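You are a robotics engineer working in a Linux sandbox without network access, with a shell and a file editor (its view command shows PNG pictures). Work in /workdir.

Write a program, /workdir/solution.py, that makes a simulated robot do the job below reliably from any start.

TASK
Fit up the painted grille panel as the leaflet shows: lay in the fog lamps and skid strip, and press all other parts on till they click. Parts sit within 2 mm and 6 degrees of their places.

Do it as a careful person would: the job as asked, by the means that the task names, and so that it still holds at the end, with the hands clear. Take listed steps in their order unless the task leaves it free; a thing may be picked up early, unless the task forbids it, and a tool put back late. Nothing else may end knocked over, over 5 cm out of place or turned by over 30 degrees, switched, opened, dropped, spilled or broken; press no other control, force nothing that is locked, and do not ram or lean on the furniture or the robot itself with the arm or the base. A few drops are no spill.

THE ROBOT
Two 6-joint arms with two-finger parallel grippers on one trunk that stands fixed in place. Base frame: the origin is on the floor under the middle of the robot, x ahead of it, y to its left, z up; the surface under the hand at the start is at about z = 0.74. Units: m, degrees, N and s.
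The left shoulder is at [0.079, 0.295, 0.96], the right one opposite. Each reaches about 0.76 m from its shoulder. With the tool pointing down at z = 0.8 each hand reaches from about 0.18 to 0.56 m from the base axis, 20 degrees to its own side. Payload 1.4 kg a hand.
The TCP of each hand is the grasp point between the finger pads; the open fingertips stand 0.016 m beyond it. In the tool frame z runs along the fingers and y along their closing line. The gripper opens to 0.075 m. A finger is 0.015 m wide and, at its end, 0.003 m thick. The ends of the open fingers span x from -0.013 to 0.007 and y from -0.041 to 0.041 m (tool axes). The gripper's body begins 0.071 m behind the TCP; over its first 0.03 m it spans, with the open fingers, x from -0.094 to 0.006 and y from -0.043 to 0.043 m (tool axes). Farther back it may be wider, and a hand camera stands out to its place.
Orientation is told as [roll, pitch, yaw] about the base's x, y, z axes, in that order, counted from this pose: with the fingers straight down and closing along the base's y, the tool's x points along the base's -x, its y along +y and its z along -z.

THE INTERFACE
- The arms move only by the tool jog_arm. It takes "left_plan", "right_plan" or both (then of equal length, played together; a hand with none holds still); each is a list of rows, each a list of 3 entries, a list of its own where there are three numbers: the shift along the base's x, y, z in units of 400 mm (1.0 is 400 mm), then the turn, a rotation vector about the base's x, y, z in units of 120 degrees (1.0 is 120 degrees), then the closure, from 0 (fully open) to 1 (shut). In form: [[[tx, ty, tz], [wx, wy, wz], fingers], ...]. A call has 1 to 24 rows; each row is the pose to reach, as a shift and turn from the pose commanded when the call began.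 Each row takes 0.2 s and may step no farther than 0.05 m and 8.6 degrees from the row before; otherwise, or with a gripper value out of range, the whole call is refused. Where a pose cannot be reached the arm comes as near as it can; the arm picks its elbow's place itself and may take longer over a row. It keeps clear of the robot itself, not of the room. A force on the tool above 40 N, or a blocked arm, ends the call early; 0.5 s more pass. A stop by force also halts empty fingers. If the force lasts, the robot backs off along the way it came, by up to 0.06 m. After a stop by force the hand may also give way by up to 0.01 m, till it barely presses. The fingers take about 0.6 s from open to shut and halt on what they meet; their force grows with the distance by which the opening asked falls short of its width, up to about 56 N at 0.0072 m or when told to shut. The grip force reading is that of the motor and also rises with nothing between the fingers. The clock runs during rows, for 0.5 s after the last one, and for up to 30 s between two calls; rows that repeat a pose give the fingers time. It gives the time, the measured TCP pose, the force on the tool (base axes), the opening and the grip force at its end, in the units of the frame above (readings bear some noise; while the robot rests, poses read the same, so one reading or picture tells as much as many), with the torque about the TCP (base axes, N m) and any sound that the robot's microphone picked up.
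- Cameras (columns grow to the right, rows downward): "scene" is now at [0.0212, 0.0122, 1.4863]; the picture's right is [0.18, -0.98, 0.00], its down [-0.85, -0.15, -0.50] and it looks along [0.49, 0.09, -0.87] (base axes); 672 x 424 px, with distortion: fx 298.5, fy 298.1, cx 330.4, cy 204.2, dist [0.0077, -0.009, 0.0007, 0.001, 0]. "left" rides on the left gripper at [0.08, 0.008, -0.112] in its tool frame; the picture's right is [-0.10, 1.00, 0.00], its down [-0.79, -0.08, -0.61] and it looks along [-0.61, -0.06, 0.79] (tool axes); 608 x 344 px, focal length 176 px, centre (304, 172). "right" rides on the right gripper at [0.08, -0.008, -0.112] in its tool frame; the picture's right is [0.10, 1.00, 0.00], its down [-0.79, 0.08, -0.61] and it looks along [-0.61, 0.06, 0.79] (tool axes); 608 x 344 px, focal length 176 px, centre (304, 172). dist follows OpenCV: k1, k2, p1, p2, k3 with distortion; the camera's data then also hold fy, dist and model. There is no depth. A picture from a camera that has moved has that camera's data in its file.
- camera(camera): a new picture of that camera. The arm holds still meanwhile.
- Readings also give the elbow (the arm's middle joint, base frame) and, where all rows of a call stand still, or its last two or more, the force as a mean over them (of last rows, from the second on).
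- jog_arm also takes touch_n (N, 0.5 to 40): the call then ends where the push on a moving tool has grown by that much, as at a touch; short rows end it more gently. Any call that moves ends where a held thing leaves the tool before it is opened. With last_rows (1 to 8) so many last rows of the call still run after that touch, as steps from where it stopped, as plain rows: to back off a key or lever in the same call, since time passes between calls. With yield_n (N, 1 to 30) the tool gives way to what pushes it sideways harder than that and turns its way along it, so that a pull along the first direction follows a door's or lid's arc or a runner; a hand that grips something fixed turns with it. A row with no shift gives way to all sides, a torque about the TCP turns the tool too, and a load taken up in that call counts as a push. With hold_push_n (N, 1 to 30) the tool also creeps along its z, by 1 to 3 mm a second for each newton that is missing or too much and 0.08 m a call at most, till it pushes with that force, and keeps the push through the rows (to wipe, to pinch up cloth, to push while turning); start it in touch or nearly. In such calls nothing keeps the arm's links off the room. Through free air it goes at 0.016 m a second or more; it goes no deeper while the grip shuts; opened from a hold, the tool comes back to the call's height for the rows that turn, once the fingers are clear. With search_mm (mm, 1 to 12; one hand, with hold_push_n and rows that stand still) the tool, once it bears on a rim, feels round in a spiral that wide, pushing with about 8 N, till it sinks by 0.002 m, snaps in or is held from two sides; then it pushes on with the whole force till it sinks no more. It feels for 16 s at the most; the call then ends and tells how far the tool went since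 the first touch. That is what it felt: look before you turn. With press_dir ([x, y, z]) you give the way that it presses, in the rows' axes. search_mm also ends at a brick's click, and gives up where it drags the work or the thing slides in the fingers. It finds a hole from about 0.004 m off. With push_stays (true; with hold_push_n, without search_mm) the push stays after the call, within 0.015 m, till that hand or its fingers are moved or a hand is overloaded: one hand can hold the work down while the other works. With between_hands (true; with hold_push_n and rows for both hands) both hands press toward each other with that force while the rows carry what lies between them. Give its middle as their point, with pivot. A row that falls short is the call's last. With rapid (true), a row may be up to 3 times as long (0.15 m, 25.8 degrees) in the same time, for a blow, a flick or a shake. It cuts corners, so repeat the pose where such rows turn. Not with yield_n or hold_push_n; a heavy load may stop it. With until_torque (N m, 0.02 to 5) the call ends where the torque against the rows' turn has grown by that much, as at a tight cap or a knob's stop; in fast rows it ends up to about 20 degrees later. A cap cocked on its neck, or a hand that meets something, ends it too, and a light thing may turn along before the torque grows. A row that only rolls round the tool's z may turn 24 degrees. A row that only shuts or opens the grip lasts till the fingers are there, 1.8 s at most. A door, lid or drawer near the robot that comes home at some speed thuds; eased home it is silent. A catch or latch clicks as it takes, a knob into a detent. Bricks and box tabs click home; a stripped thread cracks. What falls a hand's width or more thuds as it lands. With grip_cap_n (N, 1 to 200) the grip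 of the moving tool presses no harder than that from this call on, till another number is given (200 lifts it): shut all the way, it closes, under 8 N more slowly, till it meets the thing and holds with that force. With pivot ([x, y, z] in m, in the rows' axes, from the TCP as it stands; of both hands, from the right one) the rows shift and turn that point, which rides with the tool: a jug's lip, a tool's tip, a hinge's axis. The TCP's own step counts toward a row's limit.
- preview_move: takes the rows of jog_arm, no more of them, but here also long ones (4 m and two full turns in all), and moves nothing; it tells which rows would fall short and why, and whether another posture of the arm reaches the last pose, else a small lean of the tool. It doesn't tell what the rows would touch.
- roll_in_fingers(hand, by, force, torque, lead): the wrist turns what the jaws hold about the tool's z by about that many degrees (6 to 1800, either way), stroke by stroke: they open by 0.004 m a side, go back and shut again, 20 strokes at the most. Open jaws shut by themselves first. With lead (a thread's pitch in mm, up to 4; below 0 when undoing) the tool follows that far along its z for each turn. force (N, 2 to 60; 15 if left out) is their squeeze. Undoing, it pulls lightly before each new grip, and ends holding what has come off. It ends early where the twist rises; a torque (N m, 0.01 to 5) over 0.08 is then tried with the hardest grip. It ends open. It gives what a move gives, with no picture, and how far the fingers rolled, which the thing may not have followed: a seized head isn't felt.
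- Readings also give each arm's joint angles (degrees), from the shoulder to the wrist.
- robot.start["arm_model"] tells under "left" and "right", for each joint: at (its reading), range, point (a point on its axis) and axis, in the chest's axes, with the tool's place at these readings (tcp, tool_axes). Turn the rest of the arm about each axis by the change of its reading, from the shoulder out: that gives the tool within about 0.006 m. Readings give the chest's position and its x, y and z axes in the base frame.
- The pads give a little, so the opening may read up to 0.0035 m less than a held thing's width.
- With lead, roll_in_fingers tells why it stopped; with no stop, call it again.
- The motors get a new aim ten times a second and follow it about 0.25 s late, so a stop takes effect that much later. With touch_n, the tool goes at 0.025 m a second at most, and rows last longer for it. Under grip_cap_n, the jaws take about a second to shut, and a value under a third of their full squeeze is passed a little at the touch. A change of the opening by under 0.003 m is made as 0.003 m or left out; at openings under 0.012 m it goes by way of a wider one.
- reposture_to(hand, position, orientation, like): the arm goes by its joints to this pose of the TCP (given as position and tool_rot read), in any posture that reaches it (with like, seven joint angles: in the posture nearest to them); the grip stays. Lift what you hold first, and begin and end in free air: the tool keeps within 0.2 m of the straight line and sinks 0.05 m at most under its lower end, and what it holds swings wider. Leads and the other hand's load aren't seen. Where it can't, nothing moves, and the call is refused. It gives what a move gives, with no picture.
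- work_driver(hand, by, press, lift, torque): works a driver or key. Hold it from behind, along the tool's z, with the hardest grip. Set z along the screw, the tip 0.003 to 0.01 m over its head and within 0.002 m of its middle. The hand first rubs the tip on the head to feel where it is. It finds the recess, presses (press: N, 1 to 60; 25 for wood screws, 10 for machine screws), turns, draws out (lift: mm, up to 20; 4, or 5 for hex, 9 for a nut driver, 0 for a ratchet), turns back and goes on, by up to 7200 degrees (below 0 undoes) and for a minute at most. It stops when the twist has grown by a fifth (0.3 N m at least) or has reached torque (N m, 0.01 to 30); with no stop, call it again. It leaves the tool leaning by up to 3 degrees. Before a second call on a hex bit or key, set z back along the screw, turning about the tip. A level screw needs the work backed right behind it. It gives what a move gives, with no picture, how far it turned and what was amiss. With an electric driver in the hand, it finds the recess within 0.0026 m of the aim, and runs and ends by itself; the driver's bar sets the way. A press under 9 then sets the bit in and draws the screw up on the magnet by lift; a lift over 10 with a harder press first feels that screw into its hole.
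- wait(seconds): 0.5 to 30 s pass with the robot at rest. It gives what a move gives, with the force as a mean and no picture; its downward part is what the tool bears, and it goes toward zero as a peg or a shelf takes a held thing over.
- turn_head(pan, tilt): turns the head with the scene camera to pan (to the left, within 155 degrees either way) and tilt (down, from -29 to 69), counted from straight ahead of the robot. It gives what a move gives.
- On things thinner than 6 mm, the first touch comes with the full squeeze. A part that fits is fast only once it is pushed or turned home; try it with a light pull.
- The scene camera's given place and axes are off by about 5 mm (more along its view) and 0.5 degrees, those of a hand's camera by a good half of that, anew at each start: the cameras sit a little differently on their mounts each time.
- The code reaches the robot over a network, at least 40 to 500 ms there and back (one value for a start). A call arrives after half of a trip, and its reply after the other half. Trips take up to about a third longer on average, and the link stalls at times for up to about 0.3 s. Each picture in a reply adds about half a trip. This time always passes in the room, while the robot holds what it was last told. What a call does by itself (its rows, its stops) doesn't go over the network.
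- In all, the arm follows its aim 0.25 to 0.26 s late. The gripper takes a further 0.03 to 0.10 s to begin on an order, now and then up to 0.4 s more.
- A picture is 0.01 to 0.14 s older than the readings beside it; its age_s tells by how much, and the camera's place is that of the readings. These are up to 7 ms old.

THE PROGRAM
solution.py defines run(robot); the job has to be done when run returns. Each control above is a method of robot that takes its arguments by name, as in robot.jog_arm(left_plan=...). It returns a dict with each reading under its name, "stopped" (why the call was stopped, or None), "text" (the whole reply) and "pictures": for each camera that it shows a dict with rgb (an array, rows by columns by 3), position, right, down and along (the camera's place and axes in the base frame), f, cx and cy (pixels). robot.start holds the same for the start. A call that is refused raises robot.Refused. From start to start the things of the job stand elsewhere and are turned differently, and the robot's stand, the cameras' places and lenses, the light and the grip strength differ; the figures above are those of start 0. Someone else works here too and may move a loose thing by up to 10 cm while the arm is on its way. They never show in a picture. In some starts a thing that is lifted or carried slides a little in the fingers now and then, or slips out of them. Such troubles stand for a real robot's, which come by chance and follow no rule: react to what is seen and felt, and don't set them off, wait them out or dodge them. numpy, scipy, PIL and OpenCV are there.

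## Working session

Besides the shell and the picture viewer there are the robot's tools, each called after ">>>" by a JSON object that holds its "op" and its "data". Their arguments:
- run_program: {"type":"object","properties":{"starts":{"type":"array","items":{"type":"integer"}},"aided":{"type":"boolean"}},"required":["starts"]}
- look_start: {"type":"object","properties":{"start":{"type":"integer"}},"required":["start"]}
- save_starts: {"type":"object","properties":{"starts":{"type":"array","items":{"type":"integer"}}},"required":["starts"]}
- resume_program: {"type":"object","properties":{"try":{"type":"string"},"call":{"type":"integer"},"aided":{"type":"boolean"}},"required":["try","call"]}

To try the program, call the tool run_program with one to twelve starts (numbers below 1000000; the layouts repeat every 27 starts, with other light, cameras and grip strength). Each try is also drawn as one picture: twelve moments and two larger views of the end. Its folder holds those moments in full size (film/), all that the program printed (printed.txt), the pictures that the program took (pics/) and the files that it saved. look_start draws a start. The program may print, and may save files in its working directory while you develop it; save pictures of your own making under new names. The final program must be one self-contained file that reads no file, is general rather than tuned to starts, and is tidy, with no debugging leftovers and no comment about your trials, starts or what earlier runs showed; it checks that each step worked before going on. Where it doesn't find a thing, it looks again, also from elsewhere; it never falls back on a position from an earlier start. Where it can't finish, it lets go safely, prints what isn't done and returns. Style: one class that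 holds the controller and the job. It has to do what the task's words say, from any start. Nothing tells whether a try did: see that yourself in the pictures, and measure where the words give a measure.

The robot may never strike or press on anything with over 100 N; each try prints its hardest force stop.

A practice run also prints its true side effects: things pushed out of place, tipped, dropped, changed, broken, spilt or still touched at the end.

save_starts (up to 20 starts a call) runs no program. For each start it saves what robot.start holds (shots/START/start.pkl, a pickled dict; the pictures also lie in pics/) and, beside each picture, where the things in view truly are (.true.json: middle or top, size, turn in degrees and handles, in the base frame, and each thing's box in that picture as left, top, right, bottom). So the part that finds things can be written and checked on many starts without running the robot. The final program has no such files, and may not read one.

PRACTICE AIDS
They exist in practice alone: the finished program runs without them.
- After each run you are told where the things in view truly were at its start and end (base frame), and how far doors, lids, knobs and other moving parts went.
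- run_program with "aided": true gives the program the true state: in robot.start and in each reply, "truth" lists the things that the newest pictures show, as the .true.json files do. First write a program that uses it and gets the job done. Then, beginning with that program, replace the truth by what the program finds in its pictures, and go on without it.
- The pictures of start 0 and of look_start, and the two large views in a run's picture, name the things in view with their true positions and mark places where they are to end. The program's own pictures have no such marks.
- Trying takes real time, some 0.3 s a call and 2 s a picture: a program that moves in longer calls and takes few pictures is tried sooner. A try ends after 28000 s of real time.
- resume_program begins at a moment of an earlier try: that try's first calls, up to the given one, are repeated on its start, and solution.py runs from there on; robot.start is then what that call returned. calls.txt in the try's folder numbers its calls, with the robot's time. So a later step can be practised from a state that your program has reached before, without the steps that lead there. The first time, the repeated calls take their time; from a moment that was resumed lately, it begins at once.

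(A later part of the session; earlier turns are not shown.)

```bash
cd /workdir && cat src/d_plan.py
```

```text
# Planning. The room is a map of heights; a plan is one carry, with one hand and one grip.

MAP_CELL, MAP_CORNER, MAP_SIZE = 1.5 * MM, np.array([0.0, -0.9]), (700, 1200)
MAP_POINTS = np.dstack([*(np.indices(MAP_SIZE).T * MAP_CELL + MAP_CORNER).T, np.full(MAP_SIZE, TABLE_Z)])
PLATFORM = make_shape([], [(prism(oblong(344, 896), 800, 875), BLACK)])
PLATFORM_LOW, PLATFORM_HIGH = np.array([-1, -0.44, 0.8]), np.array([0.166, 0.44, 0.875])
FINGER_LENGTH = FINGER_SECTIONS[0][0] * MM
PAD = np.array([0.5, 0, 13]) * MM
PADS_DOWN = FINGERS_DOWN @ shift(*-PAD)
WIDEST, LONGEST_REACH = 0.075, 0.76
HEADROOM = 4 * MM  # that the gripper's body keeps over everything but the bare table
STOPOVER_COST = 25


def finger_points(gap):
    """Points on the outside of both fingers, in the tool's frame."""
    sections = np.array(FINGER_SECTIONS)[::-1]
    levels = [16.9, 12, 5, -3, -11, -20, -32, -46, -66]
    back, front, inner, outer = (np.interp(levels, sections[:, 0], column) for column in sections.T[1:])
    around = [(front, inner), (front, outer), ((front + back) / 2, 0.8 * outer), (back, inner + 2.5)]
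    half = min(gap, WIDEST) / 2 / MM
    return np.vstack([np.column_stack([x, side * (y + half), levels]) for side in (1, -1) for x, y in around]) * MM


def fingertips(gap):
    return finger_points(gap)[::9]


def hand_points():
    """Points on the gripper's body, the wrist and the hand camera, in the tool's frame."""
    profile = [(6, -101), (6, -71), (-25, -71), (-55, -71), (-84, -44), (-100, -56), (-110, -72), (-104, -101)]
    body = [(x, y, z) for x, z in profile for y in np.linspace(-43, 43, 5)]
    wrist = prism(circle(70, -44)[::3], -135, -175)
    camera = prism([(x, y) for x in (-13, 0, 13) for y in (-16, 0, 16)], -22, 0)
    return np.vstack([body, wrist, apply(shift(80, 0, -112) @ turn("y", -38 * DEG), camera)]) * MM


HAND_POINTS = hand_points()
SIGHT_LINE = np.linspace([0.08, 0, -0.112], PAD, 13)[:-1]


def whole_hand(gap):
    return np.vstack([finger_points(gap), HAND_POINTS])


def backed_off(tool, height):
    """A tool pose raised in the plane of its fingers, so that slanting ones pass what lies beside them."""
    up = [0, 0, 1] - tool[2, 1] * tool[:3, 1]
    return shift(*up * height / up[2]) @ tool


def platform_gap(points):
    return np.maximum(points - PLATFORM_HIGH, PLATFORM_LOW - points).max(-1).min(-1)


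def map_cells(points):
    cells = np.clip((points[..., :2] - MAP_CORNER) / MAP_CELL + 0.5, 0, np.subtract(MAP_SIZE, 1)).astype(np.int32)
    return cells[..., 0], cells[..., 1]


def grown(mask, radius):
    return cv2.distanceTransform(np.uint8(~mask), cv2.DIST_L2, 3) * MAP_CELL <= radius


def make_room(bodies, ground, table, failures):
    """The heights of some bodies (fine), the same with the table and a margin (coarse), and the poses that failed."""
    heights = ground.copy()
    solids = [apply(pose, solid) for shape, pose in bodies for solid in shape.solids]
    for solid in sorted(solids, key=lambda corners: corners[:, 2].max()):
        cv2.fillConvexPoly(heights, cv2.convexHull(np.column_stack(map_cells(solid)[::-1])), solid[:, 2].max())
    coarse = np.maximum(cv2.dilate(heights, np.ones((17, 17), np.uint8)), TABLE_Z - HEADROOM)
    return SimpleNamespace(fine=heights, coarse=coarse, table=table, failures=failures, random=np.random.default_rng(len(failures)))


def clearance(heights, points):
    return (points[..., 2] - heights[map_cells(points)]).min(-1)


def lowest(pose, points):
    return apply(pose, points)[..., 2].min(-1)


def heading(vectors):
    return np.arctan2(vectors[..., 1], vectors[..., 0])


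def reach_to(points):
    return np.min([norm(points[..., :2] - shoulder[:2, 3]) for shoulder in SHOULDER.values()], 0)


def lying(kind, x, y, yaw, tilt):
    """Pose of a part on the table, with its middle over x and y."""
    rest = turn("x", tilt) @ shift(z=-kind.height / 2)
    return shift(x, y, TABLE_Z - lowest(rest, kind.shape.corners)) @ turn("z", yaw) @ rest


def pose_costs(arm, room, tools, widths):
    """How awkward it is to bring the tool down into each of these poses; infinite where it cannot be done."""
    costs, widths = np.full(len(tools), np.inf), np.broadcast_to(widths, len(tools))
    chosen = np.flatnonzero(tools[:, 2, 2] < -0.45)
    for rise in (0.04, -0.012, 0):
        joints = joints_for(arm, shift(z=rise) @ tools[chosen])
        slack = np.minimum(joints - JOINT_LOW, JOINT_HIGH - joints) / DEG
        chosen, joints, slack = (values[slack.min(1) > 3] for values in (chosen, joints, slack))
    tools, read = tools[chosen], SHOULDER[arm.name] @ forward(joints)
    lean = np.arccos(np.minimum(-tools[:, 2, 2], 1)) / DEG
    cost = (lean / 15) ** 2 + np.maximum(lean - 38, 0) + 120 * np.abs(tools[:, 2, 1])
    cost += (np.maximum(60 - joints[:, 2] / DEG, 0) / 7) ** 2 + 0.5 * np.maximum(10 - slack.min(1), 0)
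    headroom = clearance(room.coarse, apply(tools, HAND_POINTS)) / MM
    cost += np.where(headroom < HEADROOM / MM, np.inf, np.maximum(15 - headroom, 0))
    cost += 12 * (clearance(room.fine, apply(tools, SIGHT_LINE)) < 3 * MM)
    for width in np.unique(widths[chosen]):
        same = widths[chosen] == width
        points = np.vstack([whole_hand(width + 8 * MM), SIGHT_LINE])
        gap = np.minimum(platform_gap(apply(tools[same], points)) + 3 * MM, platform_gap(apply(read[same], points))) / MM
        cost[same] += np.where(gap < 2, np.inf, 1.5 * np.maximum(30 - gap, 0))
        for spare, penalty in ((2, 150), (7, 30), (13, 10), (22, 3)):
            points = apply(tools[same], finger_points(width + spare * MM))
            cost[same] += penalty * (clearance(room.fine, points) < 0.5 * MM)
        cost[same] += np.where(lowest(tools[same], fingertips(width)) < TABLE_Z + 0.5 * MM, np.inf, 0)
    for name, failed in room.failures:
        alike = np.exp(-(norm((tools - failed)[:, :3, 0]) / 0.4) ** 2) * (norm((tools - failed)[:, :2, 3]) < 0.025)
        cost += 30 * (name == arm.name) * alike
    costs[chosen] = cost
    return costs


def best_pose(arms, costs, tools):
    """The hand and the pose of least cost, from a row of costs for each arm."""
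    hand, index = np.unravel_index(np.argmin(costs), np.shape(costs))
    if np.isinf(costs[hand][index]):
        raise RuntimeError("neither hand can get there")
    return arms[hand], tools[index]


def plan_view(arms, room, spots, weights):
    """The hand and its pose whose camera shows the most of some spots on the table, from near and steeply above."""
    count, uniform = 1500, room.random.uniform
    tools = turn("z", uniform(-3, 3, count)) @ turn("y", uniform(-0.6, 0.3, count)) @ turn("x", uniform(-0.8, 0.8, count) ** 3)
    tools = tools @ FINGERS_DOWN
    rays = unit(np.column_stack([uniform(-0.7, 0.7, count), uniform(-0.8, -0.3, count), np.ones(count)]))
    ahead = (tools @ arms[0].mount @ shift(*rays.T * uniform(0.15, 0.3, count)))[:, :3, 3]
    tools = shift(*(room.random.choice(spots, count, p=weights / weights.sum()) - ahead).T) @ tools
    tools = tools[clearance(np.maximum(room.coarse, PANEL_Z), apply(tools, finger_points(WIDEST))) > 0.02]
    costs = np.array([pose_costs(arm, room, tools, arm.gap) + 30 * arm.parked for arm in arms])
    for hand, index in np.argwhere(np.isfinite(costs)):
        camera = tools[index] @ arms[hand].mount
        across, down, depth = apply(inverse(camera), spots).T
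        lines = camera[:3, 3] - spots
        between = spots[:, None] + lines[:, None] * np.linspace(0.15, 0.9, 12)[:, None] ** 2
        shown = (np.abs(across) < 1.4 * depth) & (down > -0.9 * depth) & (down < -0.2 * depth)
        shown &= (clearance(room.fine, between) > 0) & (platform_gap(between) > 0.01)
        worth = np.clip(3 * unit(lines)[:, 2] - 1.7, 0, 1) * np.sqrt(0.17 / np.maximum(depth, 0.17))
        costs[hand, index] -= 300 * np.average(shown * worth, weights=weights)
    return best_pose(arms, costs, tools)


def plan_press(arms, room, part, opening):
    """The hand and its pose whose fingertips bear best on a part in its seat."""
    kind = part.kind
    hands = (turn("z", np.arange(0, 360, 15) * DEG)[:, None] @ turn("y", np.arange(-48, 13, 3) * DEG)).reshape(-1, 4, 4)
    hands = hands @ FINGERS_DOWN
    hands = hands @ shift(np.clip(hands[:, 2, 0] / 0.1, -1, 1) * 5 * MM, 0, -FINGER_LENGTH)
    tools = (part.pose @ shift(kind.spots, 0, kind.height)[:, None] @ hands).reshape(-1, 4, 4)
    costs = []
    for arm in arms:
        softness = np.square(yielding(joints_for(arm, tools))[:, 2]) @ STIFFNESS / MM
        costs.append(pose_costs(arm, room, shift(z=5 * MM) @ tools, opening) + 3 * arm.parked
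                     + 8 * np.maximum(softness - 5, 0) + np.repeat(np.abs(kind.spots) / 0.018, len(hands)) ** 3)
    return best_pose(arms, costs, tools)


def flat_grips(kind, tilt):
    """Tool poses in the part's frame, with the width between the jaws and a cost for each."""
    grips = []
    for across, width, cost in ((shift(), kind.width, 0), (turn("z", 90 * DEG), kind.length, 25 * (kind.length > 0.06)),
                                (turn("x", 90 * DEG), kind.height, 15), (turn("x", -90 * DEG), kind.height, 15)):
        for from_end in (0.025, 0.055, 0.085) if kind in SLATS else (kind.length / 2,):
            along = min(from_end - kind.length / 2, 0)
            for pitch in np.arange(-180, 180, 4) * DEG if 0 < width < WIDEST else ():
                hand = across @ turn("y", pitch) @ PADS_DOWN
                level = kind.sunk + 2.5 * MM - lowest(hand, fingertips(0))
                if across[2, 2] < 0.5:
                    level = kind.height / 2
                elif tilt or abs(pitch) > 45 * DEG:
                    level = kind.sunk + min(5 * MM if tilt < np.pi else MM, 0.35 * (kind.height - kind.sunk))
                if tilt or hand[2, 2] < -0.45 and across[2, 2] > 0.5:
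                    grips.append((shift(along, 0, level) @ hand, width, cost + (along / 0.03) ** 2))
    return [np.array(column) for column in zip(*grips)]


def leaning_hands(room, part, count):
    """Tool poses about the pads that mostly lean away from a shoulder, toward a part."""
    uniform = room.random.uniform
    bearings = room.random.choice([heading((part.pose - shoulder)[:, 3]) for shoulder in SHOULDER.values()], count)
    leans = uniform(max(4.7 * (reach_to(middle(part)) - part.kind.length / 2 - 0.58), -0.5), 1.05, count)
    rolls = uniform(-2.1, 2.1, count)
    return turn("z", bearings + uniform(-1.2, 1.2, count) ** 3) @ turn("y", -leans) @ turn("z", rolls) @ PADS_DOWN


def skew_grips(arms, room, part):
    """Grips that take a part by its edges. They only serve to fetch it from where no flat grip reaches."""
    kind, uniform, count = part.kind, room.random.uniform, 50000
    hands = leaning_hands(room, part, count)
    facing, slant = heading(hands[..., 1]) - 90 * DEG, np.arcsin(np.abs(hands[:, 2, 1]))
    twist = ((facing - heading(part.pose[:, 0]) + 45 * DEG) % (90 * DEG) - 45 * DEG) * bool(kind.length or part.tilt)
    sides = turn("z", facing - twist)
    if kind.length > 0.1:
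        hands, twist = turn("z", -twist) @ hands, 0
    x, y, z = apply(inverse(sides) @ part.pose, kind.shape.corners[ConvexHull(kind.shape.corners).vertices]).T
    walls = [y < y.min(0) + 1.6 * MM, y > y.max(0) - 1.6 * MM]
    foot, top = np.where(walls, z, 1).min(1).max(0), np.where(walls, z, 0).max(1).min(0)
    breadth = np.ptp(y, axis=0)
    widths = (breadth / np.cos(slant) + np.ptp(x, axis=0) * np.abs(twist) / 2).round(3)
    # The upper fingertip has to get below the top edge while the lower one stays above the table.
    tips = lowest(hands, fingertips(0))
    highest = top - breadth / 2 * np.tan(slant) - tips - 4 * MM
    level = np.maximum(np.minimum(highest - 3 * MM, (foot + top) / 2), TABLE_Z + 0.5 * MM - tips + (widths / 2 + 3 * MM) * np.sin(slant))
    level += np.maximum(highest - level, 0) * uniform(0, 1, count)
    leeway = np.maximum(np.ptp(x, axis=0) / 2 - 0.01, 0) * bool(kind.length)
    along = uniform(-1, 1, count) * (leeway + 0.01)
    tools = sides @ shift(np.average(x, 0, walls[0]) + along, y.min(0) + breadth / 2, level) @ inverse(sides) @ hands
    extra = 40 + (twist * max(kind.length, 0.03) / (2.5 * MM)) ** 2 + (along / 0.03) ** 2
    extra += (np.maximum(np.abs(along) - leeway, 0) / (1.3 * MM)) ** 2
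    extra += np.where(widths > WIDEST - 8 * MM, np.inf, 2 * np.maximum((level - highest) / MM + 3.5, 0) ** 2)
    chosen = np.flatnonzero(extra < 400)
    costs = extra[chosen] + np.min([pose_costs(arm, room, tools[chosen], widths[chosen]) for arm in arms], 0)
    return [column[chosen[np.argsort(costs)[:10]]] for column in (inverse(part.pose) @ tools, widths, extra)]


def grip_costs(arms, room, grips, widths, poses, slant):
    """For each row of like poses of a part, each arm and each grip: the least cost, and the pose that has it.

    slant: how far the closing line of each grip may be from level, as a sine.
    """
    tools = poses[:, :, None] @ grips
    usable = np.abs(tools[..., 2, 1]) < slant
    costs = np.full((len(arms), *usable.shape), np.inf)
    costs[:, usable] = [pose_costs(arm, room, tools[usable], np.broadcast_to(widths, usable.shape)[usable]) for arm in arms]
    costs = costs.swapaxes(0, 1)
    return costs.min(2), poses[np.arange(len(poses))[:, None, None], costs.argmin(2)]


def trouble_to_grip(arms, room, part, poses):
    """How awkward the best flat grip on a part is, for each of some poses of it."""
    costs = grip_costs(arms, room, *flat_grips(part.kind, part.tilt)[:2], poses[:, None] @ part.kind.turns, 0.05)[0]
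    return np.minimum(costs.min((1, 2)), 200) + 1000 * np.maximum(reach_to(poses[:, :3, 3]) - 0.62, 0)


def plan_shove(arms, room, part):
    """A hand and the poses of its shut fingers that slide a part to where it is easier to grip, if there are any.

    A ring is hooked from inside. A long part is pushed by its end, at a slant that takes this end into the open.
    """
    kind, uniform, count, long = part.kind, room.random.uniform, 40000, part.kind.length > 0.1
    bearings = heading(part.pose[:, 0]) + np.arange(120) * (180 if long else 3) * DEG
    ways = turn("z", bearings + long * uniform(-0.38, 0.38, 120))[:, :3, 0] * np.resize([0.018, 0.04, 0.07], (120, 1))
    swept = apply(part.pose, kind.shape.points) + np.multiply.outer(np.linspace(0.2, 1, 5), ways)[:, :, None]
    trouble = trouble_to_grip(arms, room, part, shift(*np.vstack([ways, np.zeros(3)]).T) @ part.pose)
    gains = trouble[-1] - trouble[:-1] - 3000 * ((room.fine > 0) | ~room.table)[map_cells(swept)].mean((0, 2))
    if gains.max() <= 10:
        return None
    picks = room.random.choice(np.flatnonzero(gains > 10), count)
    aims, corners = turn("z", bearings)[:, :3, 0], apply(part.pose, kind.shape.corners)
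    backs = np.full(len(aims), -0.023) if kind is LAMP_RING else ((middle(part) - corners) @ aims.T).max(0)
    gaps, levels = uniform(0.011, 0.022, count), uniform(TABLE_Z + 6 * MM, corners[:, 2].max() - 3 * MM, count)
    places = middle(part) - aims[picks] * (backs[picks] + gaps)[:, None]
    starts = shift(*places.T[:2], levels) @ leaning_hands(room, part, count)
    touches = shift(*aims[picks].T * (gaps - 5 * MM)) @ starts
    routes = np.stack([starts, touches, shift(*ways[picks].T) @ touches], 1)
    # The fingers push best with their flat front, and low down.
    extra = (60 if long else 8) * norm(starts[:, :3, 0] - aims[picks]) + (2 * (levels - TABLE_Z) + gaps) / MM - gains[picks]
    costs = extra + np.array([sum(pose_costs(arm, room, routes[:, k], 0.0) for k in (0, 2)) / 5 for arm in arms])
    around = make_room(bodies_of([part]), room.fine, room.table, []).fine
    for index in np.argsort(costs.min(0))[:np.isfinite(costs.min(0)).sum()]:
        fingers = apply(routes[index], finger_points(3 * MM))
        if min(clearance(around, fingers[0]), *clearance(room.fine, fingers)) > 0:
            return arms[costs[:, index].argmin()], routes[index]
    return None


def free_places(room, kind, tilt):
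    """Some poses in which a part can be put down in between."""
    random = room.random
    poses = lying(kind, random.uniform(0.23, 0.62, 4000), random.normal(0, 0.28, 4000), random.uniform(0, 7, 4000), tilt)
    free = room.table & ~grown(room.fine > 0, 0.025)
    return poses[free[map_cells(apply(poses, kind.shape.points[::5]))].all(1)][:80]


def plan_carry(arms, room, part, seat, stopover=None):
    """The first carry of the easiest way to bring a part to a seat.

    stopover: whether the part is put down on the way; if this is left out, it is where that helps.
    A part that has been knocked over is first put down so that it comes to rest the right way up.
    """
    kind, fallen = part.kind, bool(part.fallen and part.tilt)
    leans = shift(z=-lowest(kind.leans, kind.shape.corners)) @ kind.leans
    lift = shift(z=(5 if part.tilt else 3) * MM)
    grips, widths, extra = flat_grips(kind, part.tilt)
    seating, seated = grip_costs(arms, room, grips, widths, lift @ seat @ (kind.turns[:, None] @ leans).reshape(1, -1, 4, 4), 1)
    seating += 250 * np.maximum(0.3 - (seated @ grips)[..., 2, :3] @ unit(SIGHT_LINE[0] - PAD), 0)  # the panel seen edge-on
    costs, poses = grip_costs(arms, room, grips, widths, part.pose @ kind.turns[None], 0.05)
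    totals, ends = costs + extra + seating, inverse(lift) @ seated
    if fallen or stopover or stopover is None and totals.min() > min(STOPOVER_COST + (seating + extra).min() + costs.min(), 80):
        flat = len(grips)
        if (costs + extra).min() > 50:
            grips, widths, extra = map(np.concatenate, zip((grips, widths, extra), skew_grips(arms, room, part)))
        tilts = [part.tilt, *np.maximum(kind.tilts[:fallen], part.tilt - 80 * DEG)]
        places = np.vstack([[part.pose], *(free_places(room, kind, tilt) for tilt in tilts)])
        costs, poses = grip_costs(arms, room, grips, widths, places[:, None] @ kind.turns, 0.05 + (np.arange(len(grips)) >= flat))
        detour = STOPOVER_COST + 15 * (norm((places - seat)[:, :2, 3]) + norm((places - part.pose)[:, :2, 3]))
        detour += 100 * fallen * np.isclose(places[:, 2, 2], part.pose[2, 2])
        # What it costs to end a carry at the seat (row 0) or at a place, with all that is still to do from there.
        onward, ends = np.full(costs.shape, np.inf), poses.copy()
        onward[:1, :, :flat], ends[:1, :, :flat] = seating, inverse(lift) @ seated
        for _ in range(2):
            onward[1:] = (costs + (detour + (costs + extra + onward.min(0)).min((1, 2)))[:, None, None])[1:]
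        totals = costs[0] + extra + onward
        totals[0] += 500 if fallen or stopover else 0
    goal, hand, grip = np.unravel_index(totals.argmin(), totals.shape)
    return SimpleNamespace(cost=totals.min(), reach=costs[0].min(), arm=arms[hand], part=part, grip=grips[grip],
                           width=widths[grip], approach=inverse(part.pose) @ poses[0, hand, grip] @ grips[grip],
                           end=ends[goal, hand, grip], seat=None if goal else seat)
```

```bash
cd /workdir && cat src/b_shapes.py; cat dev/hooks.py | head -150
```

```text
# Shapes are unions of convex solids of one colour each, given in millimetres.

WOOD, BLACK, BLUE, GREY, WHITE, CHROME = range(6)
PALETTE = np.array([[200, 150, 80], [25, 25, 28], [75, 145, 190], [145, 145, 148], [225, 225, 225], [140, 140, 140.0]])


def prism(outline, low, high):
    return np.array([(x, y, z) for x, y in outline for z in (low, high)], float)


def oblong(length, width, x=0.0, y=0.0, corner=0.0):
    angles = (np.arange(4)[:, None] + np.linspace(0, 1, 4 if corner else 1)) * np.pi / 2
    centres = np.array([[1, 1], [-1, 1], [-1, -1], [1, -1]]) * [length / 2 - corner, width / 2 - corner] + [x, y]
    return (centres[:, None] + corner * np.stack([np.cos(angles), np.sin(angles)], -1)).reshape(-1, 2)


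def circle(diameter, x=0.0, y=0.0):
    angles = np.arange(24) * 15 * DEG
    return 0.5035 * diameter * np.stack([np.cos(angles), np.sin(angles)], -1) + [x, y]


def opening(outline, level=0.0):
    """A hole, as the dark patch that it makes in a face."""
    return prism(outline, level, level + 0.05), BLACK


def make_shape(traced, plain=()):
    """Face planes of all solids, and sample points along the edges of those that are traced in pictures."""
    planes, samples, corners = [], [], []
    for index, (points, colour) in enumerate([*traced, *plain]):
        hull = ConvexHull(np.asarray(points) * MM)
        planes.append(np.unique(hull.equations.round(7), axis=0))
        corners.append(hull.points[hull.vertices])
        for face, side in np.argwhere(hull.neighbors > np.arange(len(hull.neighbors))[:, None]):
            normals = hull.equations[[face, hull.neighbors[face, side]], :3]
            first, last = hull.points[np.delete(hull.simplices[face], side)]
            if index < len(traced) and normals[0] @ normals[1] < 0.9999 and norm(last - first) > 0.3 * MM:
                count = int(np.ceil(norm(last - first) / (3 * MM)))
                step = (last - first) / count
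                samples += [[*(first + (k + 0.5) * step), *step, *normals.ravel(), colour] for k in range(count)]
    samples, points = np.reshape(samples, (-1, 13)), np.vstack(corners)
    centre = (points.min(0) + points.max(0)) / 2
    return SimpleNamespace(planes=np.vstack(planes), starts=np.cumsum([0] + [len(p) for p in planes[:-1]]),
                           colours=np.array([colour for _, colour in [*traced, *plain]]), solids=corners,
                           corners=points, centre=centre, radius=norm(points - centre).max(),
                           points=samples[:, :3], steps=samples[:, 3:6], faces=samples[:, 6:12].reshape(-1, 2, 3),
                           paint=samples[:, 12].astype(int))


def make_finger(sections, side):
    """Each section: z, back x, front x, inner y and outer y, counted from the gripping face."""
    rings = [[(back, side * inner, z), (front, side * inner, z), (front, side * outer, z), (back, side * (inner + 1), z)]
             for z, back, front, inner, outer in sections]
    pieces = [(a + b, BLACK) for a, b in zip(rings, rings[1:])]
    return make_shape(pieces[:-1], pieces[-1:])


FINGER_SECTIONS = [(16.9, -5, 5.9, 0.15, 2.7), (5, -15.9, 6.3, 0.15, 4.5), (-10.8, -29.9, 6.5, 1, 7.2),
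                   (-46.3, -58.9, 6.3, 2.6, 22.3), (-66, -72, 6.3, 3, 30)]
FINGERS = {side: make_finger(FINGER_SECTIONS, side) for side in (1, -1)}
PALM = make_shape([], [(prism(oblong(104, 104, -42), -170, -62), BLACK)])

PANEL_OUTLINE = [(-206, -105), (206, -105), (240, -20), (240, 97), (232, 105), (-232, 105), (-240, 97), (-240, -20)]
PANEL_HOLES = [[(-83.9, -21.85), (83.9, -21.85), (137.3, 93.3), (-137.3, 93.3)], oblong(300.8, 24.8, 0, -82),
               circle(48.4, -186, 6), circle(48.4, 186, 6), oblong(62.2, 10, -188, 72), oblong(62.2, 10, 188, 72),
               circle(17.3, -124, -30), circle(17.3, 124, -30), oblong(36.3, 16.4, -60, -44),
               oblong(20.2, 16.4, 0, -44), circle(22.4, 60, -44)]
RIM_LEVEL = -0.7  # the rounded rims show a little below the panel's top
PANEL = make_shape([opening(hole, RIM_LEVEL) for hole in PANEL_HOLES],
                   [(prism(PANEL_OUTLINE, -34, RIM_LEVEL), BLUE)] + [(prism(oblong(length, width, x, 110), -34, top), GREY)
                    for x in (-175, 175) for length, width, top in ((50, 20, -22), (32, 20, 3), (10, 10, 9))])


def round_solid(*levels):
    """A turned body from (diameter, height) pairs."""
    return np.array([(x, y, z) for diameter, z in levels for x, y in circle(diameter)])


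def make_ring():
    points = round_solid((57, 0), (57, 17.5), (43, 17.5), (43, 14), (48.5, 0)).reshape(5, -1, 3)
    return make_shape([(points[:, [k - 1, k]].reshape(-1, 3), BLACK) for k in range(points.shape[1])])


def make_slat(length):
    return make_shape([(np.vstack([prism(oblong(length, 11), 12, 12.5), prism(oblong(length - 3, 8), 13, 14)]), CHROME)],
                      [(prism(oblong(length - 0.1, 10.9), 0, 12), WOOD)])


def make_plug(stub, sunk, head, height):
    """A painted cap on a stub. Its wall mirrors what is round it."""
    return make_shape([(prism(circle(stub), 0, sunk), BLACK), (round_solid((head - 1, height - 1.8), (head - 4, height)), BLUE)],
                      [(prism(circle(head - 1.1), sunk, height - 1.8), WOOD)])


def make_kind(name, shape, seats, width, sunk, stub, length=0, clicks=True, spots=(0,), tilts=(0,), falls=(), lean=0):
    """A kind of part. Its origin is the middle of its underside, and x runs along it.

    seats: the places of its origin on the panel; width: across the jaws; sunk: how much of it the fingers must
    leave free; stub: how far it goes in; length: none for round parts; spots: where along x it may be pressed;
    tilts: the ways it lies on the table, turned about x; falls: the same once it has been knocked over;
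    lean: how far it may lean about x as it goes in.
    """
    return SimpleNamespace(name=name, shape=shape, seats=[shift(*np.multiply(seat, MM)) for seat in seats],
                           width=width * MM, sunk=sunk * MM, stub=stub * MM, length=length * MM,
                           clicks=clicks, spots=np.multiply(spots, MM), height=shape.corners[:, 2].max(),
                           tilts=np.multiply(tilts, DEG), falls=np.multiply(falls, DEG),
                           leans=turn("x", np.arange(-lean, lean + 1, 4) * DEG),
                           turns=turn("z", np.arange(0, 360, 180 if length else 15) * DEG))


RIVET_PLACES = (-120, -40, 40, 120)
SLATS = [make_kind(name + " chrome slat", make_slat(162 + 26 * k), [(0, 28 * k - 6, -2)], 12, 4, 7, 162 + 26 * k,
                   spots=range(-60, 61, 15), lean=28)
         for k, name in enumerate(["shortest", "short", "long", "longest"])]
FOG_LAMP = make_kind("fog lamp", make_shape(
    [(prism(circle(48), 0, 27), BLACK)], [(prism(circle(42), 27, 27.5), CHROME), (round_solid((31, 28), (24, 36)), WHITE)]),
    [(-186, 6, -16), (186, 6, -16)], 48, 16, 16, clicks=False)
LAMP_RING = make_kind("lamp ring", make_ring(), [(-186, 6, 0), (186, 6, 0)], 57, 3, 12)
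RUNNING_LAMP = make_kind("running lamp", make_shape(
    [(prism(oblong(61, 9), 0, 8), BLACK), (prism(oblong(72, 16, corner=4), 7.5, 16), BLACK),
     (prism(oblong(68, 12, corner=3), 16, 19), WHITE)]), [(-188, 72, -8), (188, 72, -8)], 16, 8, 8, 72, falls=(78,))
SENSOR = make_kind("parking sensor", make_plug(16.4, 12, 21.6, 21), [(-124, -30, -12), (124, -30, -12)], 22, 12, 12,
                   falls=(77,))
TOWING_COVER = make_kind("towing eye cover", make_plug(21.4, 8, 30.6, 17), [(60, -44, -8)], 31, 8, 8)
FRONT_CAMERA = make_kind("front camera", make_shape(
    [(prism(oblong(19.6, 15.4), 0, 11), BLACK), (prism(oblong(26, 22, corner=2), 11, 21.2), GREY)],
    [(round_solid((13, 21), (13, 24), (4, 27)), CHROME)]),
    [(0, -44, -11)], 22, 11, 11, 26, tilts=(90, 73.5), falls=(0, 158))
RADAR_COVER = make_kind("radar cover", make_shape(
    [(prism(oblong(35.4, 15.4), 0, 8), BLACK), (prism(oblong(45.6, 23.4, corner=3), 8.3, 15), BLACK),
     (np.vstack([prism(oblong(44, 22, corner=3), 15, 15.3), prism(oblong(40, 18), 15, 17)]), CHROME)]),
    [(-60, -44, -8)], 24, 8, 8, 46)
SKID_STRIP = make_kind("skid strip", make_shape(
    [(prism(oblong(300, 24), 0, 12), GREY)] + [opening(circle(7.5, x), 12) for x in RIVET_PLACES]),
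    [(0, -82, -3)], 24, 3, 3, 300, clicks=False)
RIVET = make_kind("push rivet", make_shape(
    [(round_solid((4.6, 0), (6.3, 1), (6.3, 20)), BLACK), (round_solid((15.7, 19.3), (15.7, 25.3), (12.5, 27), (7, 28)), BLACK)]),
    [(x, -82, -10.5) for x in RIVET_PLACES], 16, 19, 19.5, tilts=(75,), falls=(180,))
LEAFLET = [*SLATS[::-1], FOG_LAMP, LAMP_RING, RUNNING_LAMP, SENSOR, TOWING_COVER, FRONT_CAMERA, RADAR_COVER,
           SKID_STRIP, RIVET]
BLOCK = make_kind("block", make_shape([opening(circle(7.5, x, y), 22) for x in (-22, 22) for y in (-22, 22)],
                                      [(prism(oblong(90, 90), 0, 22), WOOD)]), [], 90, 0, 0, 90)


# ---- dev hooks ----
import pickle as _pk, time as _time, re as _re, traceback as _tb
np.set_printoptions(precision=1,suppress=True,linewidth=220)
_LOG=open('log.txt','w'); _REC=[]; _S=SimpleNamespace(n=0,clock=0,pic=None,fits=[],truth={},calls=0,t0=_time.time())
U=np.array([MM,MM,MM,DEG,DEG,DEG]); KINDS={k.name:k for k in LEAFLET}
def log(*a): print('%4d %6.1f'%(_S.calls,_S.clock),*a,file=_LOG,flush=True)
def rpy(T): return Rotation.from_matrix((T@FINGERS_DOWN)[:3,:3]).as_euler('xyz',degrees=True).round().astype(int)
def _things(r):
    t=r.get('truth') or []
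    return t['things'] if isinstance(t,dict) else t
class Tap:
    def __init__(s,r):
        s.r=r; s.start=r.start; _S.truth=_things(r.start)
        if len(r.start['pictures'])<3: s.start=dict(r.wait(seconds=1),pictures={c:r.camera(camera=c)['pictures'][c] for c in ('left','right')})
    def __getattr__(s,name):
        f=getattr(s.r,name)
        if name=='Refused': return f
        def g(**kw):
            if _time.time()-_S.t0>CAP: raise TimeoutError('cap')
            r=f(**kw); _S.calls+=1; _S.clock=r.get('clock',_S.clock); _S.last=r
            if name=='camera':
                _S.n+=1; _S.truth=_things(r); d=r['pictures'][kw['camera']]
                cv2.imwrite('i%03d.jpg'%_S.n,np.asarray(d['rgb'])[...,::-1],[cv2.IMWRITE_JPEG_QUALITY,97,cv2.IMWRITE_JPEG_SAMPLING_FACTOR,cv2.IMWRITE_JPEG_SAMPLING_FACTOR_444])
                _REC.append(dict(what='pic',n=_S.n,cam=kw['camera'],data={k:v for k,v in d.items() if k!='rgb'},truth=_S.truth,call=_S.calls))
            else:
                extra=[l for l in r['text'].split('\n') if l.strip() and 'joints allow' not in l and not _re.match(r'(left_|right_|chest|head|clock|truth|stops so far)',l)]
                opts={k:v for k,v in kw.items() if 'plan' not in k and k!='press_dir'}; h='left' if 'left_plan' in kw else 'right'
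                if extra or r.get('stopped'): log('   ',name,opts,'F',r.get(h+'_wrist_force'),'w',r.get(h+'_gripper_width'),r.get('stopped') or '',' | '.join(extra)[:400])
            return r
        return g
_trace=trace
def _name(shape):
    return next((k.name for k in LEAFLET+[BLOCK] if k.shape is shape),'panel' if shape is PANEL else 'palm' if shape is PALM else 'f1' if shape is FINGERS[1] else 'f-1' if shape is FINGERS[-1] else '?')
def trace(picture,belief,place,bodies,others):
    f=_trace(picture,belief,place,bodies,others)
    _REC.append(dict(what='fit',n=_S.n,name=_name(bodies[0][0]),T0=place(belief.mean),T=place(f.mean),bodies=[(_name(s),p) for s,p in bodies],others=[(_name(s),p) for s,p in others],share=f.share,length=f.length,surprise=f.surprise))
    log('      #%d fit %s share %.2f len %d surprise %.1f'%(_S.n,_REC[-1]['name'],f.share,f.length,f.surprise))
    return f
def dump(): _pk.dump(_REC,open('rec.pkl','wb'))
def truth_parts(T):
    return [SimpleNamespace(kind=KINDS[t['name']],tilt=KINDS[t['name']].tilts[0],fitted=False,pose=lying(KINDS[t['name']],*t['centre'][:2],t['yaw']*DEG,KINDS[t['name']].tilts[0])) for t in T if t['name'] in KINDS]
def true_part(j,kind,c):
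    L=[t for t in _S.truth if t['name']==kind.name]
    return min(L,key=lambda t:norm(t['centre']-c)) if L else None
def true_of(j,part,pose):
    c=apply(pose,part.kind.shape.centre); t=true_part(j,part.kind,c)
    if t is None or norm(t['centre']-c)>.15: return ''
    return 'true-ref %s yaw %d tilt %d'%((t['centre']-c)*1e3,t['yaw'],t['tilt'])
SHORT={k.name:n for k,n in zip(LEAFLET,['s4','s3','s2','s1','fog','ring','run','sens','tow','cam','radar','strip','rivet'])}
def brief(parts): return ' '.join('%s%s(%.2f,%.2f)%s%.1f'%(SHORT[p.kind.name],'/%d'%round(p.tilt/DEG) if p.tilt!=p.kind.tilts[0] else '',*middle(p)[:2],'w' if p.whole else 'p',p.worth) for p in parts)
def ang(T): return 'L%.0f/%.0f'%(np.arccos(min(-T[2,2],1))/DEG,np.arcsin(T[2,1])/DEG)
def wrap(j,name,before=None,after=None):
    f=getattr(j,name)
    def g(*a,**k):
        if before: before(*a,**k)
        r=f(*a,**k)
        if after: after(r,*a,**k)
        return r
    setattr(j,name,g)
_print=print
def print(*a,**k):
    if 'file' in k: _print(*a,**k)
    else: log('PRINT',*a)
def instrument(j):
    S=_S; S.plan=None
    def state(): return dict(panel=j.panel,parts=[(p.kind.name,p.pose,f,p.tilt) for f,L in ((True,j.fitted),(False,j.loose)) for p in L])
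    def sv(r):
        cnt={SHORT[k.name]:len(of_kind(j.loose+j.fitted,k))-len(k.seats) for k in LEAFLET}
        log('SURVEY #%d'%S.n,{k:v for k,v in cnt.items() if v},'extra',len(j.sightings)-len(j.loose),'block',len(j.blocks)); log('  parts',brief(j.loose))
        log('  truth',' '.join('%s(%.3f,%.3f,%.3f)t%d'%(SHORT.get(t['name']),*t['centre'],t['tilt']) for t in S.truth))
    wrap(j,'survey',after=sv)
    def nt(v,pic,hiding=()):
        log('  notice #%d'%S.n,brief([p for p in j.loose if p.eye is v.eye]),'| extra',brief([m[0] for m in others_than(j.sightings,j.loose) if m[0].eye is v.eye]))
        _REC.append(dict(what='notice',n=S.n,pose=pic.pose,hiding=[(_name(s),p) for s,p in hiding],**state()))
    wrap(j,'notice',after=nt)
    def pl(p,*a,**k):
        S.plan=p; log('PLAN',SHORT[p.part.kind.name],p.arm.name,'cost %.0f'%p.cost,'at',p.part.pose[:2,3]*1e3,rpy(p.part.pose@p.approach),'->',rpy(p.end@p.grip),'w%.0f'%(p.width/MM),'seat' if p.seat is not None else 'STOP %s'%(p.end[:2,3]*1e3),'#%d'%S.n,true_of(j,p.part,p.part.pose))
    wrap(j,'single_out',after=pl)
    wrap(j,'sight',after=lambda r,arm,p:arm.held or log('  sight #%d'%S.n,to_vector(shift(*-PAD)@inverse(j.tool(arm))@p.pose@S.plan.approach@shift(*PAD))/U,true_of(j,p,p.pose)))
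    wrap(j,'pick',after=lambda r,p:log(' picked #%d gap %.1f'%(S.n,p.arm.gap/MM),'grip',to_vector(shift(*-PAD)@j.in_hand(p.arm)@p.grip@shift(*PAD))/U,true_of(j,p.part,p.arm.taken_from)))
    wrap(j,'check_grip',after=lambda r,arm,*a:log('  #%d at'%S.n,to_vector(inverse(S.plan.end)@j.part_pose(arm))/U,'Fz %.0f'%arm.force[2],true_of(j,arm.held,S.plan.end)))
    _steer=j.steer
    def stw(arm,w,sp):
        q0=arm.joints.copy(); c0=backward(inverse(SHOULDER[arm.name])@arm.command); r=_steer(arm,w,sp)
        _REC.append(dict(what='steer',arm=arm.name,call=S.calls,n=S.n,q0=q0,c0=c0,w=np.float32(w),c=backward(inverse(SHOULDER[arm.name])@arm.command),q=arm.joints.copy(),F=arm.force,held=bool(arm.held),by=[f.name for f in _tb.extract_stack()[-5:-1]])); return r
    j.steer=stw
    _jog=j.jog; S.F=[]
    def jg(arm,*a): _jog(arm,*a); S.F.append(round(float(norm(arm.force))))
    j.jog=jg
    wrap(j,'press',before=lambda arm:S.F.clear(),after=lambda r,arm:log('  press',SHORT[j.fitted[-1].kind.name],arm.name,ang(j.tool(arm)),S.F,'NOCLICK' if j.click_due() else 'ok'))
    wrap(j,'insert',after=lambda r,p:(log(' inserted',SHORT[p.part.kind.name]),dump()))
    wrap(j,'touch_down',after=lambda r,arm,t:setattr(S,'tz',(lowest(j.tool(arm),fingertips(arm.gap))-TABLE_Z)/MM))
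    wrap(j,'feel_table',after=lambda r,arm,t:log('  felt %.1f'%S.tz,r))
    wrap(j,'take_back',after=lambda r,p:log('TAKEBACK gap %.1f'%(p.arm.gap/MM)))
    wrap(j,'look_for',before=lambda k:log('LOOKROUND',k.name))
def run(robot):
    j=GrilleFitter(Tap(robot)); instrument(j)
    try: body(j)
    except TimeoutError: log('CAP')
    except Exception: log(_tb.format_exc()); _print(_tb.format_exc()[-500:])
    log('END fitted %d clicks %d fails %d real %.0f cpu %.0f'%(len(j.fitted),j.clicks,len(j.failures),_time.time()-_S.t0,_time.process_time())); dump()
```

```bash
cd /workdir && ls runs | tail -15; for r in 033_start1024 033_start1038; do echo == $r; f=$(find runs/$r -name log.txt); grep -n "PLAN strip" $f; n=$(grep -n "PLAN strip" $f | tail -1 | cut -d: -f1); sed -n "$n,\$p" $f | grep -v " fit " | head -24 | cut -c1-200; done
```

```text
030_start1025
031_start1025
032_start1025
033_start1023
033_start1024
033_start1026
033_start1029
033_start1031
033_start1035
033_start1037
033_start1038
033_start1042
033_start1045
033_start1048
033_start1052
== 033_start1024
569: 730 1423.4 PLAN strip right cost 3 at [ 411. -624.] [  0  -4 -24] -> [ 0 -4 87] w24 seat #176 true-ref [-4.  1. -0.] yaw 156 tilt 0
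 730 1423.4 PLAN strip right cost 3 at [ 411. -624.] [  0  -4 -24] -> [ 0 -4 87] w24 seat #176 true-ref [-4.  1. -0.] yaw 156 tilt 0
 733 1430.7   sight #177 [ 0.9  0.9 16.9 -0.1  0.1  0.3] true-ref [-5.  -0.1 -0. ] yaw 156 tilt 0
 735 1434.3   felt -0.8 True
 736 1434.3   sight #178 [-0.9  0.4 -6.4 -0.1  0.2 -0.1] true-ref [-5.4 -0.2 -0. ] yaw 156 tilt 0
 740 1438.9  picked #179 gap 23.2 grip [-0.   0.1  0.3 -0.1  0.4 -0.2] true-ref [-5.6 -0.9  0.3] yaw 156 tilt 0
 744 1450.4   #180 at [-0.2  0.5 17.2  0.2 -0.  -0.1] Fz -2 true-ref [-5.  -0.8 19. ] yaw -93 tilt 0
 746 1451.8   #181 at [-0.7  2.2  6.2  0.2  0.3  0. ] Fz 0 true-ref [-7.  -0.8  7. ] yaw -93 tilt 0
 750 1460.4   #182 at [ 0.5 -6.1  1.8 -0.7 -0.1 -0.1] Fz 5 true-ref [ 1.  -0.8  3. ] yaw -93 tilt 1
 752 1462.5   #183 at [-2.3 -7.2  2.1 -1.8 -2.6  0.4] Fz 2 true-ref [ 0.  -0.8  3. ] yaw -93 tilt 2
 754 1464.9   #184 at [ 0.8 -4.4  1.4 -0.5  4.1 -0.9] Fz 3 true-ref [-1.   0.2  3. ] yaw -94 tilt 2
 756 1466.3   #185 at [-0.  -4.3  1.4 -0.5  4.3 -0.8] Fz 3 true-ref [-1.   0.2  3. ] yaw -94 tilt 2
 756 1466.3  inserted strip
 760 1475.1   notice #186 rivet(0.52,-0.46)w1.4 rivet(0.39,-0.42)w1.4 | extra 
 760 1475.1 PLAN rivet right cost 14 at [ 404.9 -420.6] [  0 -39  -9] -> [  0  36 162] w16 seat #186 
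 764 1484.7   sight #187 [15.5 -0.3 20.   1.1  0.4  1.4] 
 766 1488.7   felt 0.1 True
 767 1488.7   sight #188 [-1.1 -0.5 -1.2 -0.1  0.5  0.1] 
 771 1493.5  picked #189 gap 14.4 grip [-1.3  0.2 -0.5  0.   0.1  0. ] 
 775 1504.9   #190 at [ 2.9  0.7 34.6 -0.2 -0.2 -0.2] Fz 0 
 777 1506.6   #191 at [ 1.1 -0.4 24.5 -0.4  0.   0.3] Fz -0 
 781 1515.2   #192 at [-1.2 -0.4 19.6 -0.4  0.3 -0.1] Fz 6 
 785 1523.8   #193 at [-0.2 -0.2 19.7 -0.1  0.4 -0.1] Fz 5 
 789 1532.4   #194 at [ 0.1  0.4 18.4 -0.1 -0.   0.1] Fz 5 
 793 1541.1   #195 at [-1.6 -1.3 18.4 -0.3 -0.   0. ] Fz 5 
== 033_start1038
623: 811 1730.3 PLAN strip right cost 3 at [ 369.  -370.5] [ 0 -4  6] -> [ 0 -4 95] w24 seat #190 true-ref [ 0.  -1.5 -0. ] yaw 6 tilt 0
 811 1730.3 PLAN strip right cost 3 at [ 369.  -370.5] [ 0 -4  6] -> [ 0 -4 95] w24 seat #190 true-ref [ 0.  -1.5 -0. ] yaw 6 tilt 0
 814 1737.6   sight #191 [ 0.3  0.5 18.2 -0.3  0.   0.1] true-ref [ 0.4 -0.8 -0. ] yaw 6 tilt 0
 816 1741.6   felt -0.4 True
 817 1741.6   sight #192 [-1.3  0.2 -5.4 -0.1  0.1 -0.1] true-ref [ 0.2 -0.8 -0. ] yaw 6 tilt 0
 822 1748.4  picked #193 gap 23.0 grip [-0.2  0.1  0.3  0.  -0.2 -0.1] true-ref [ 0.  -0.3 -0.2] yaw 6 tilt 0
 825 1758.9   #194 at [ 0.5  1.  17.9  0.3 -0.1  0.1] Fz 1 true-ref [-0.1 -0.8 19. ] yaw 95 tilt 0
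 827 1760.6   #195 at [-1.3  1.8  4.4  0.3  0.4  0.1] Fz -0 true-ref [-0.1 -1.8  4. ] yaw 95 tilt 1
 831 1769.6   #196 at [ 1.3 -6.   2.7 -0.5 -0.3  0.2] Fz 4 true-ref [6.9 1.2 3. ] yaw 95 tilt 1
 833 1772.2   #197 at [-0.  -4.1  2.2 -1.7 -3.2  0.9] Fz 3 true-ref [ 4.9 -0.8  3. ] yaw 96 tilt 3
 835 1774.4   #198 at [ 0.3 -3.8  2.8  0.5  4.1 -0. ] Fz 2 true-ref [4.9 0.2 3. ] yaw 95 tilt 1
 837 1776.0   #199 at [-0.1 -3.8  2.8  0.5  4.2  0.1] Fz 3 true-ref [4.9 0.2 3. ] yaw 95 tilt 1
 837 1776.0  inserted strip
 842 1792.1   notice #200 rivet(0.48,-0.23)w1.4 | extra 
 842 1792.1 PLAN rivet right cost 16 at [ 474.5 -216.2] [  0 -39 101] -> [  0  36 140] w16 seat #200 
 846 1803.8   sight #201 [15.6  0.7 20.4  0.6 -0.1  0.9] 
 848 1808.3   felt 0.2 True
 849 1808.3   sight #202 [ 1.1 -0.  -4.2  0.1 -0.1  0.2] 
 854 1815.8  picked #203 gap 14.5 grip [-1.7  0.  -0.7  0.   0.1  0. ] 
 857 1822.8   #204 at [ 2.6  1.  36.4  0.5 -0.2  0.1] Fz -0 
 859 1824.7   #205 at [ 1.6 -0.2 25.5  0.1  0.2  0.1] Fz 1 
 863 1833.7   #206 at [-1.5 -2.1 25.3 -0.4  1.1  0.3] Fz 7 
 867 1842.8   #207 at [-2.  -1.9 25.1 -0.3  1.4  0.2] Fz 8 
 871 1851.9   #208 at [-1.9 -1.3 25.3 -0.6  1.4  0.4] Fz 7 
 875 1860.9   #209 at [-1.8 -1.7 25.2 -0.4  1.1  0.3] Fz 7 
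```

```bash
cd /workdir && cat src/a_core.py | sed -n 1,185p
```

```text
"""Fits up the grille panel: finds each part, takes it, sets it in its place and presses it home."""
import re
from copy import deepcopy
from types import SimpleNamespace

import cv2
import numpy as np
from scipy.optimize import linear_sum_assignment
from scipy.spatial import ConvexHull
from scipy.spatial.transform import Rotation

MM = 0.001
DEG = np.pi / 180
TABLE_Z = 0.74
PANEL_Z = 0.774


# Poses are 4 x 4 matrices; most helpers also take stacks of them.

def shift(x=0.0, y=0.0, z=0.0):
    offset = np.stack(np.broadcast_arrays(x, y, z), -1)
    pose = np.tile(np.eye(4), offset.shape[:-1] + (1, 1))
    pose[..., :3, 3] = offset
    return pose


def turn(axis, angle):
    i, j = {"x": (1, 2), "y": (2, 0), "z": (0, 1)}[axis]
    pose = np.tile(np.eye(4), np.shape(angle) + (1, 1))
    pose[..., i, i] = pose[..., j, j] = np.cos(angle)
    pose[..., j, i] = np.sin(angle)
    pose[..., i, j] = -np.sin(angle)
    return pose


def to_pose(vector):
    """Pose from a shift and a rotation vector."""
    vector = np.asarray(vector, float)
    pose = shift(vector[..., 0], vector[..., 1], vector[..., 2])
    pose[..., :3, :3] = Rotation.from_rotvec(vector[..., 3:]).as_matrix()
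    return pose


def to_vector(pose):
    return np.concatenate([pose[..., :3, 3], Rotation.from_matrix(pose[..., :3, :3]).as_rotvec()], -1)


def inverse(pose):
    return np.linalg.inv(pose)


def apply(pose, points):
    points = np.asarray(points, float)
    if points.ndim == 1:
        return pose[..., :3, :3] @ points + pose[..., :3, 3]
    return points @ np.swapaxes(pose[..., :3, :3], -1, -2) + pose[..., None, :3, 3]


def norm(vectors):
    return np.linalg.norm(vectors, axis=-1)


def difference(pose, origin):
    """The shift and the rotation vector that lead from one pose to another."""
    return np.concatenate([(pose - origin)[..., :3, 3], to_vector(pose @ inverse(origin))[..., 3:]], -1)


# The arm. Joints: azimuth, shoulder, elbow, wrist pitch, wrist swing, roll.

SHOULDER = {"left": shift(0.06, 0.3, 0.96), "right": shift(0.06, -0.3, 0.96)}
FINGERS_DOWN = turn("y", np.pi)
WRIST_TO_TOOL = shift(-0.044, 0, -0.1663) @ FINGERS_DOWN
SHOULDER_OFFSET, UPPER_ARM, FOREARM, FOREARM_BEND, WRIST_LINK = 0.02, 0.264, 0.25224, 13.76 * DEG, 0.074
JOINT_LOW = np.array([-140, -60, 27, -86, -80, -117]) * DEG
JOINT_HIGH = np.array([140, 115, 165, 86, 80, 117]) * DEG
FRICTION = np.array([0.17, 0.33, 0.26, 0.15, 0.19, 0.16]) * DEG
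STIFFNESS = np.array([80, 80, 80, 10, 10, 10])


def forward(joints):
    """Tool pose in the shoulder's frame."""
    azimuth, shoulder, elbow, pitch, swing, roll = np.moveaxis(joints, -1, 0)
    return (turn("z", azimuth) @ shift(x=SHOULDER_OFFSET) @ turn("y", shoulder) @ shift(z=UPPER_ARM)
            @ turn("y", elbow - FOREARM_BEND) @ shift(z=FOREARM) @ turn("y", pitch + FOREARM_BEND - np.pi)
            @ shift(z=-WRIST_LINK) @ turn("x", swing) @ turn("z", roll) @ WRIST_TO_TOOL)


def backward(pose):
    """Joint angles for a tool pose in the shoulder's frame; the elbow is straight if it is too far."""
    wrist = pose @ inverse(WRIST_TO_TOOL)
    azimuth = np.arctan2(wrist[..., 1, 3], wrist[..., 0, 3])
    wrist = turn("z", -azimuth) @ wrist
    lean = np.arctan2(wrist[..., 0, 2], wrist[..., 2, 2])
    swing = -np.arcsin(np.clip(wrist[..., 1, 2], -1, 1))
    roll = np.arctan2(wrist[..., 1, 0], wrist[..., 1, 1])
    out = wrist[..., 0, 3] + WRIST_LINK * np.sin(lean) - SHOULDER_OFFSET
    up = wrist[..., 2, 3] + WRIST_LINK * np.cos(lean)
    bend = np.arccos(np.clip((out**2 + up**2 - UPPER_ARM**2 - FOREARM**2) / (2 * UPPER_ARM * FOREARM), -1, 1))
    shoulder = np.arctan2(out, up) - np.arctan2(FOREARM * np.sin(bend), UPPER_ARM + FOREARM * np.cos(bend))
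    elbow = bend + FOREARM_BEND
    return np.stack([azimuth, shoulder, elbow, lean + np.pi - shoulder - elbow, swing, roll], -1)


def limited(joints):
    """Joint angles brought within their limits. An elbow that is too straight bends without lowering the hand."""
    bending = np.maximum(JOINT_LOW[2] - joints[..., 2:3], 0)
    return np.clip(joints + bending * [0, -0.49, 1, -0.51, 0, 0], JOINT_LOW, JOINT_HIGH)


def yielding(joints, point=(0, 0, 0.015)):
    """How far each joint gives for a newton that pushes a point of the tool along x, along y and up."""
    places = apply(forward(joints[..., None, :] + 1e-5 * np.eye(7, 6)), point).swapaxes(-1, -2)
    return (places[..., :6] - places[..., 6:]) / 1e-5 / STIFFNESS


# What is estimated for each arm: how it differs from its readings, and the pose of the part it deals with.

OFFSETS, BASE, MOUNT, GIVE, LOCAL, PART = (slice(6 * k, 6 * k + 6) for k in range(6))
LOCAL_SIGMA = np.array([0.09, 0.07, 0.09, 0.17, 0.15, 0.2]) * DEG
GIVE_MEAN = np.array([0.13, 0.045, 0.045, 0.4, 0.17, 0.09]) * DEG
STATE_SIGMA = np.concatenate([np.array([1, 2, 2, 3.5, 1.5, 3.5]) * DEG, [16 * MM, 9 * MM, 9 * MM], [0.7 * DEG] * 3,
                              [2 * MM, 2.5 * MM, 3.5 * MM], [0.35 * DEG] * 3, 0.6 * GIVE_MEAN, LOCAL_SIGMA, [MM] * 6])


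def true_joints(arm, states, joints):
    """Joint angles for their readings, with offsets, sag under gravity and play in the gears."""
    _, shoulder, elbow, pitch, _, _ = np.moveaxis(joints, -1, 0)
    upper, fore = UPPER_ARM * np.sin(shoulder), FOREARM * np.sin(shoulder + elbow - FOREARM_BEND)
    hand = apply(forward(joints * [0, 1, 1, 1, 1, 1]), [-0.025, 0, -0.09])
    at_wrist = 6.2 * WRIST_LINK * np.sin(shoulder + elbow + pitch) + 6.9 * (hand[..., 0] - SHOULDER_OFFSET - upper - fore)
    at_elbow = at_wrist + 20.3 * fore
    loads = np.stack(np.broadcast_arrays(arm.play, at_elbow + 32.6 * upper, at_elbow, at_wrist,
                                         -np.tanh(hand[..., 1] / 0.007), 0), -1)
    actual = joints + states[..., OFFSETS] + states[..., LOCAL] + states[..., GIVE] * loads
    actual[..., 3] += states[..., GIVE][..., 5] * np.tanh(at_wrist / 0.1)
    return actual


def true_tool(arm, states, joints):
    return SHOULDER[arm.name] @ to_pose(states[..., BASE]) @ forward(true_joints(arm, states, joints))


def joints_for(arm, poses):
    """The joint readings at which the tool truly has these poses in the room."""
    joints = wanted = backward(inverse(SHOULDER[arm.name] @ to_pose(arm.belief.mean[BASE])) @ poses)
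    for _ in range(2):
        joints = joints + wanted - true_joints(arm, arm.belief.mean, joints)
    return joints


def new_belief(sigma):
    return SimpleNamespace(mean=np.zeros(len(sigma)), cov=np.diag(np.square(sigma)))


def loosen(belief, block, sigma, keep=0.0):
    """Keeps only a share of what is known about a block of the state and adds new doubt."""
    belief.mean[block] *= keep
    belief.cov[block] *= keep
    belief.cov[:, block] *= keep
    belief.cov[block, block] += np.diag(np.square(sigma))


def root_of(belief):
    return np.linalg.cholesky(belief.cov + 1e-14 * np.eye(len(belief.mean)))


def adjust(belief, misfit, sigma, start=None, outlier=np.inf, shared=0.0):
    """The belief after learning that misfit(state) is zero, within sigma and an error shared by all entries."""
    root, size = root_of(belief), len(belief.mean)
    place = np.append(np.zeros(size) if start is None else np.linalg.solve(root, start - belief.mean), 0)
    for _ in range(3):
        state = belief.mean + root @ place[:size]
        values = misfit(np.vstack([state, state + 1e-3 * root.T]))
        slopes = np.vstack([(values[1:] - values[0]) / 1e-3, np.full(values.shape[1], shared)])
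        errors = values[0] + shared * place[size]
        weighted = slopes / np.square(sigma) / (1 + (errors / outlier) ** 2) ** 2
        information = weighted @ slopes.T + np.eye(size + 1)
        place -= np.linalg.solve(information, weighted @ errors + place)
    return SimpleNamespace(mean=belief.mean + root @ place[:size], surprise=norm(place),
                           cov=root @ inverse(information)[:size, :size] @ root.T)


def nudged(pose, about, vector):
    """A pose after a small shift and a turn about a point."""
    return shift(*about) @ to_pose(vector) @ shift(*-about) @ pose
```

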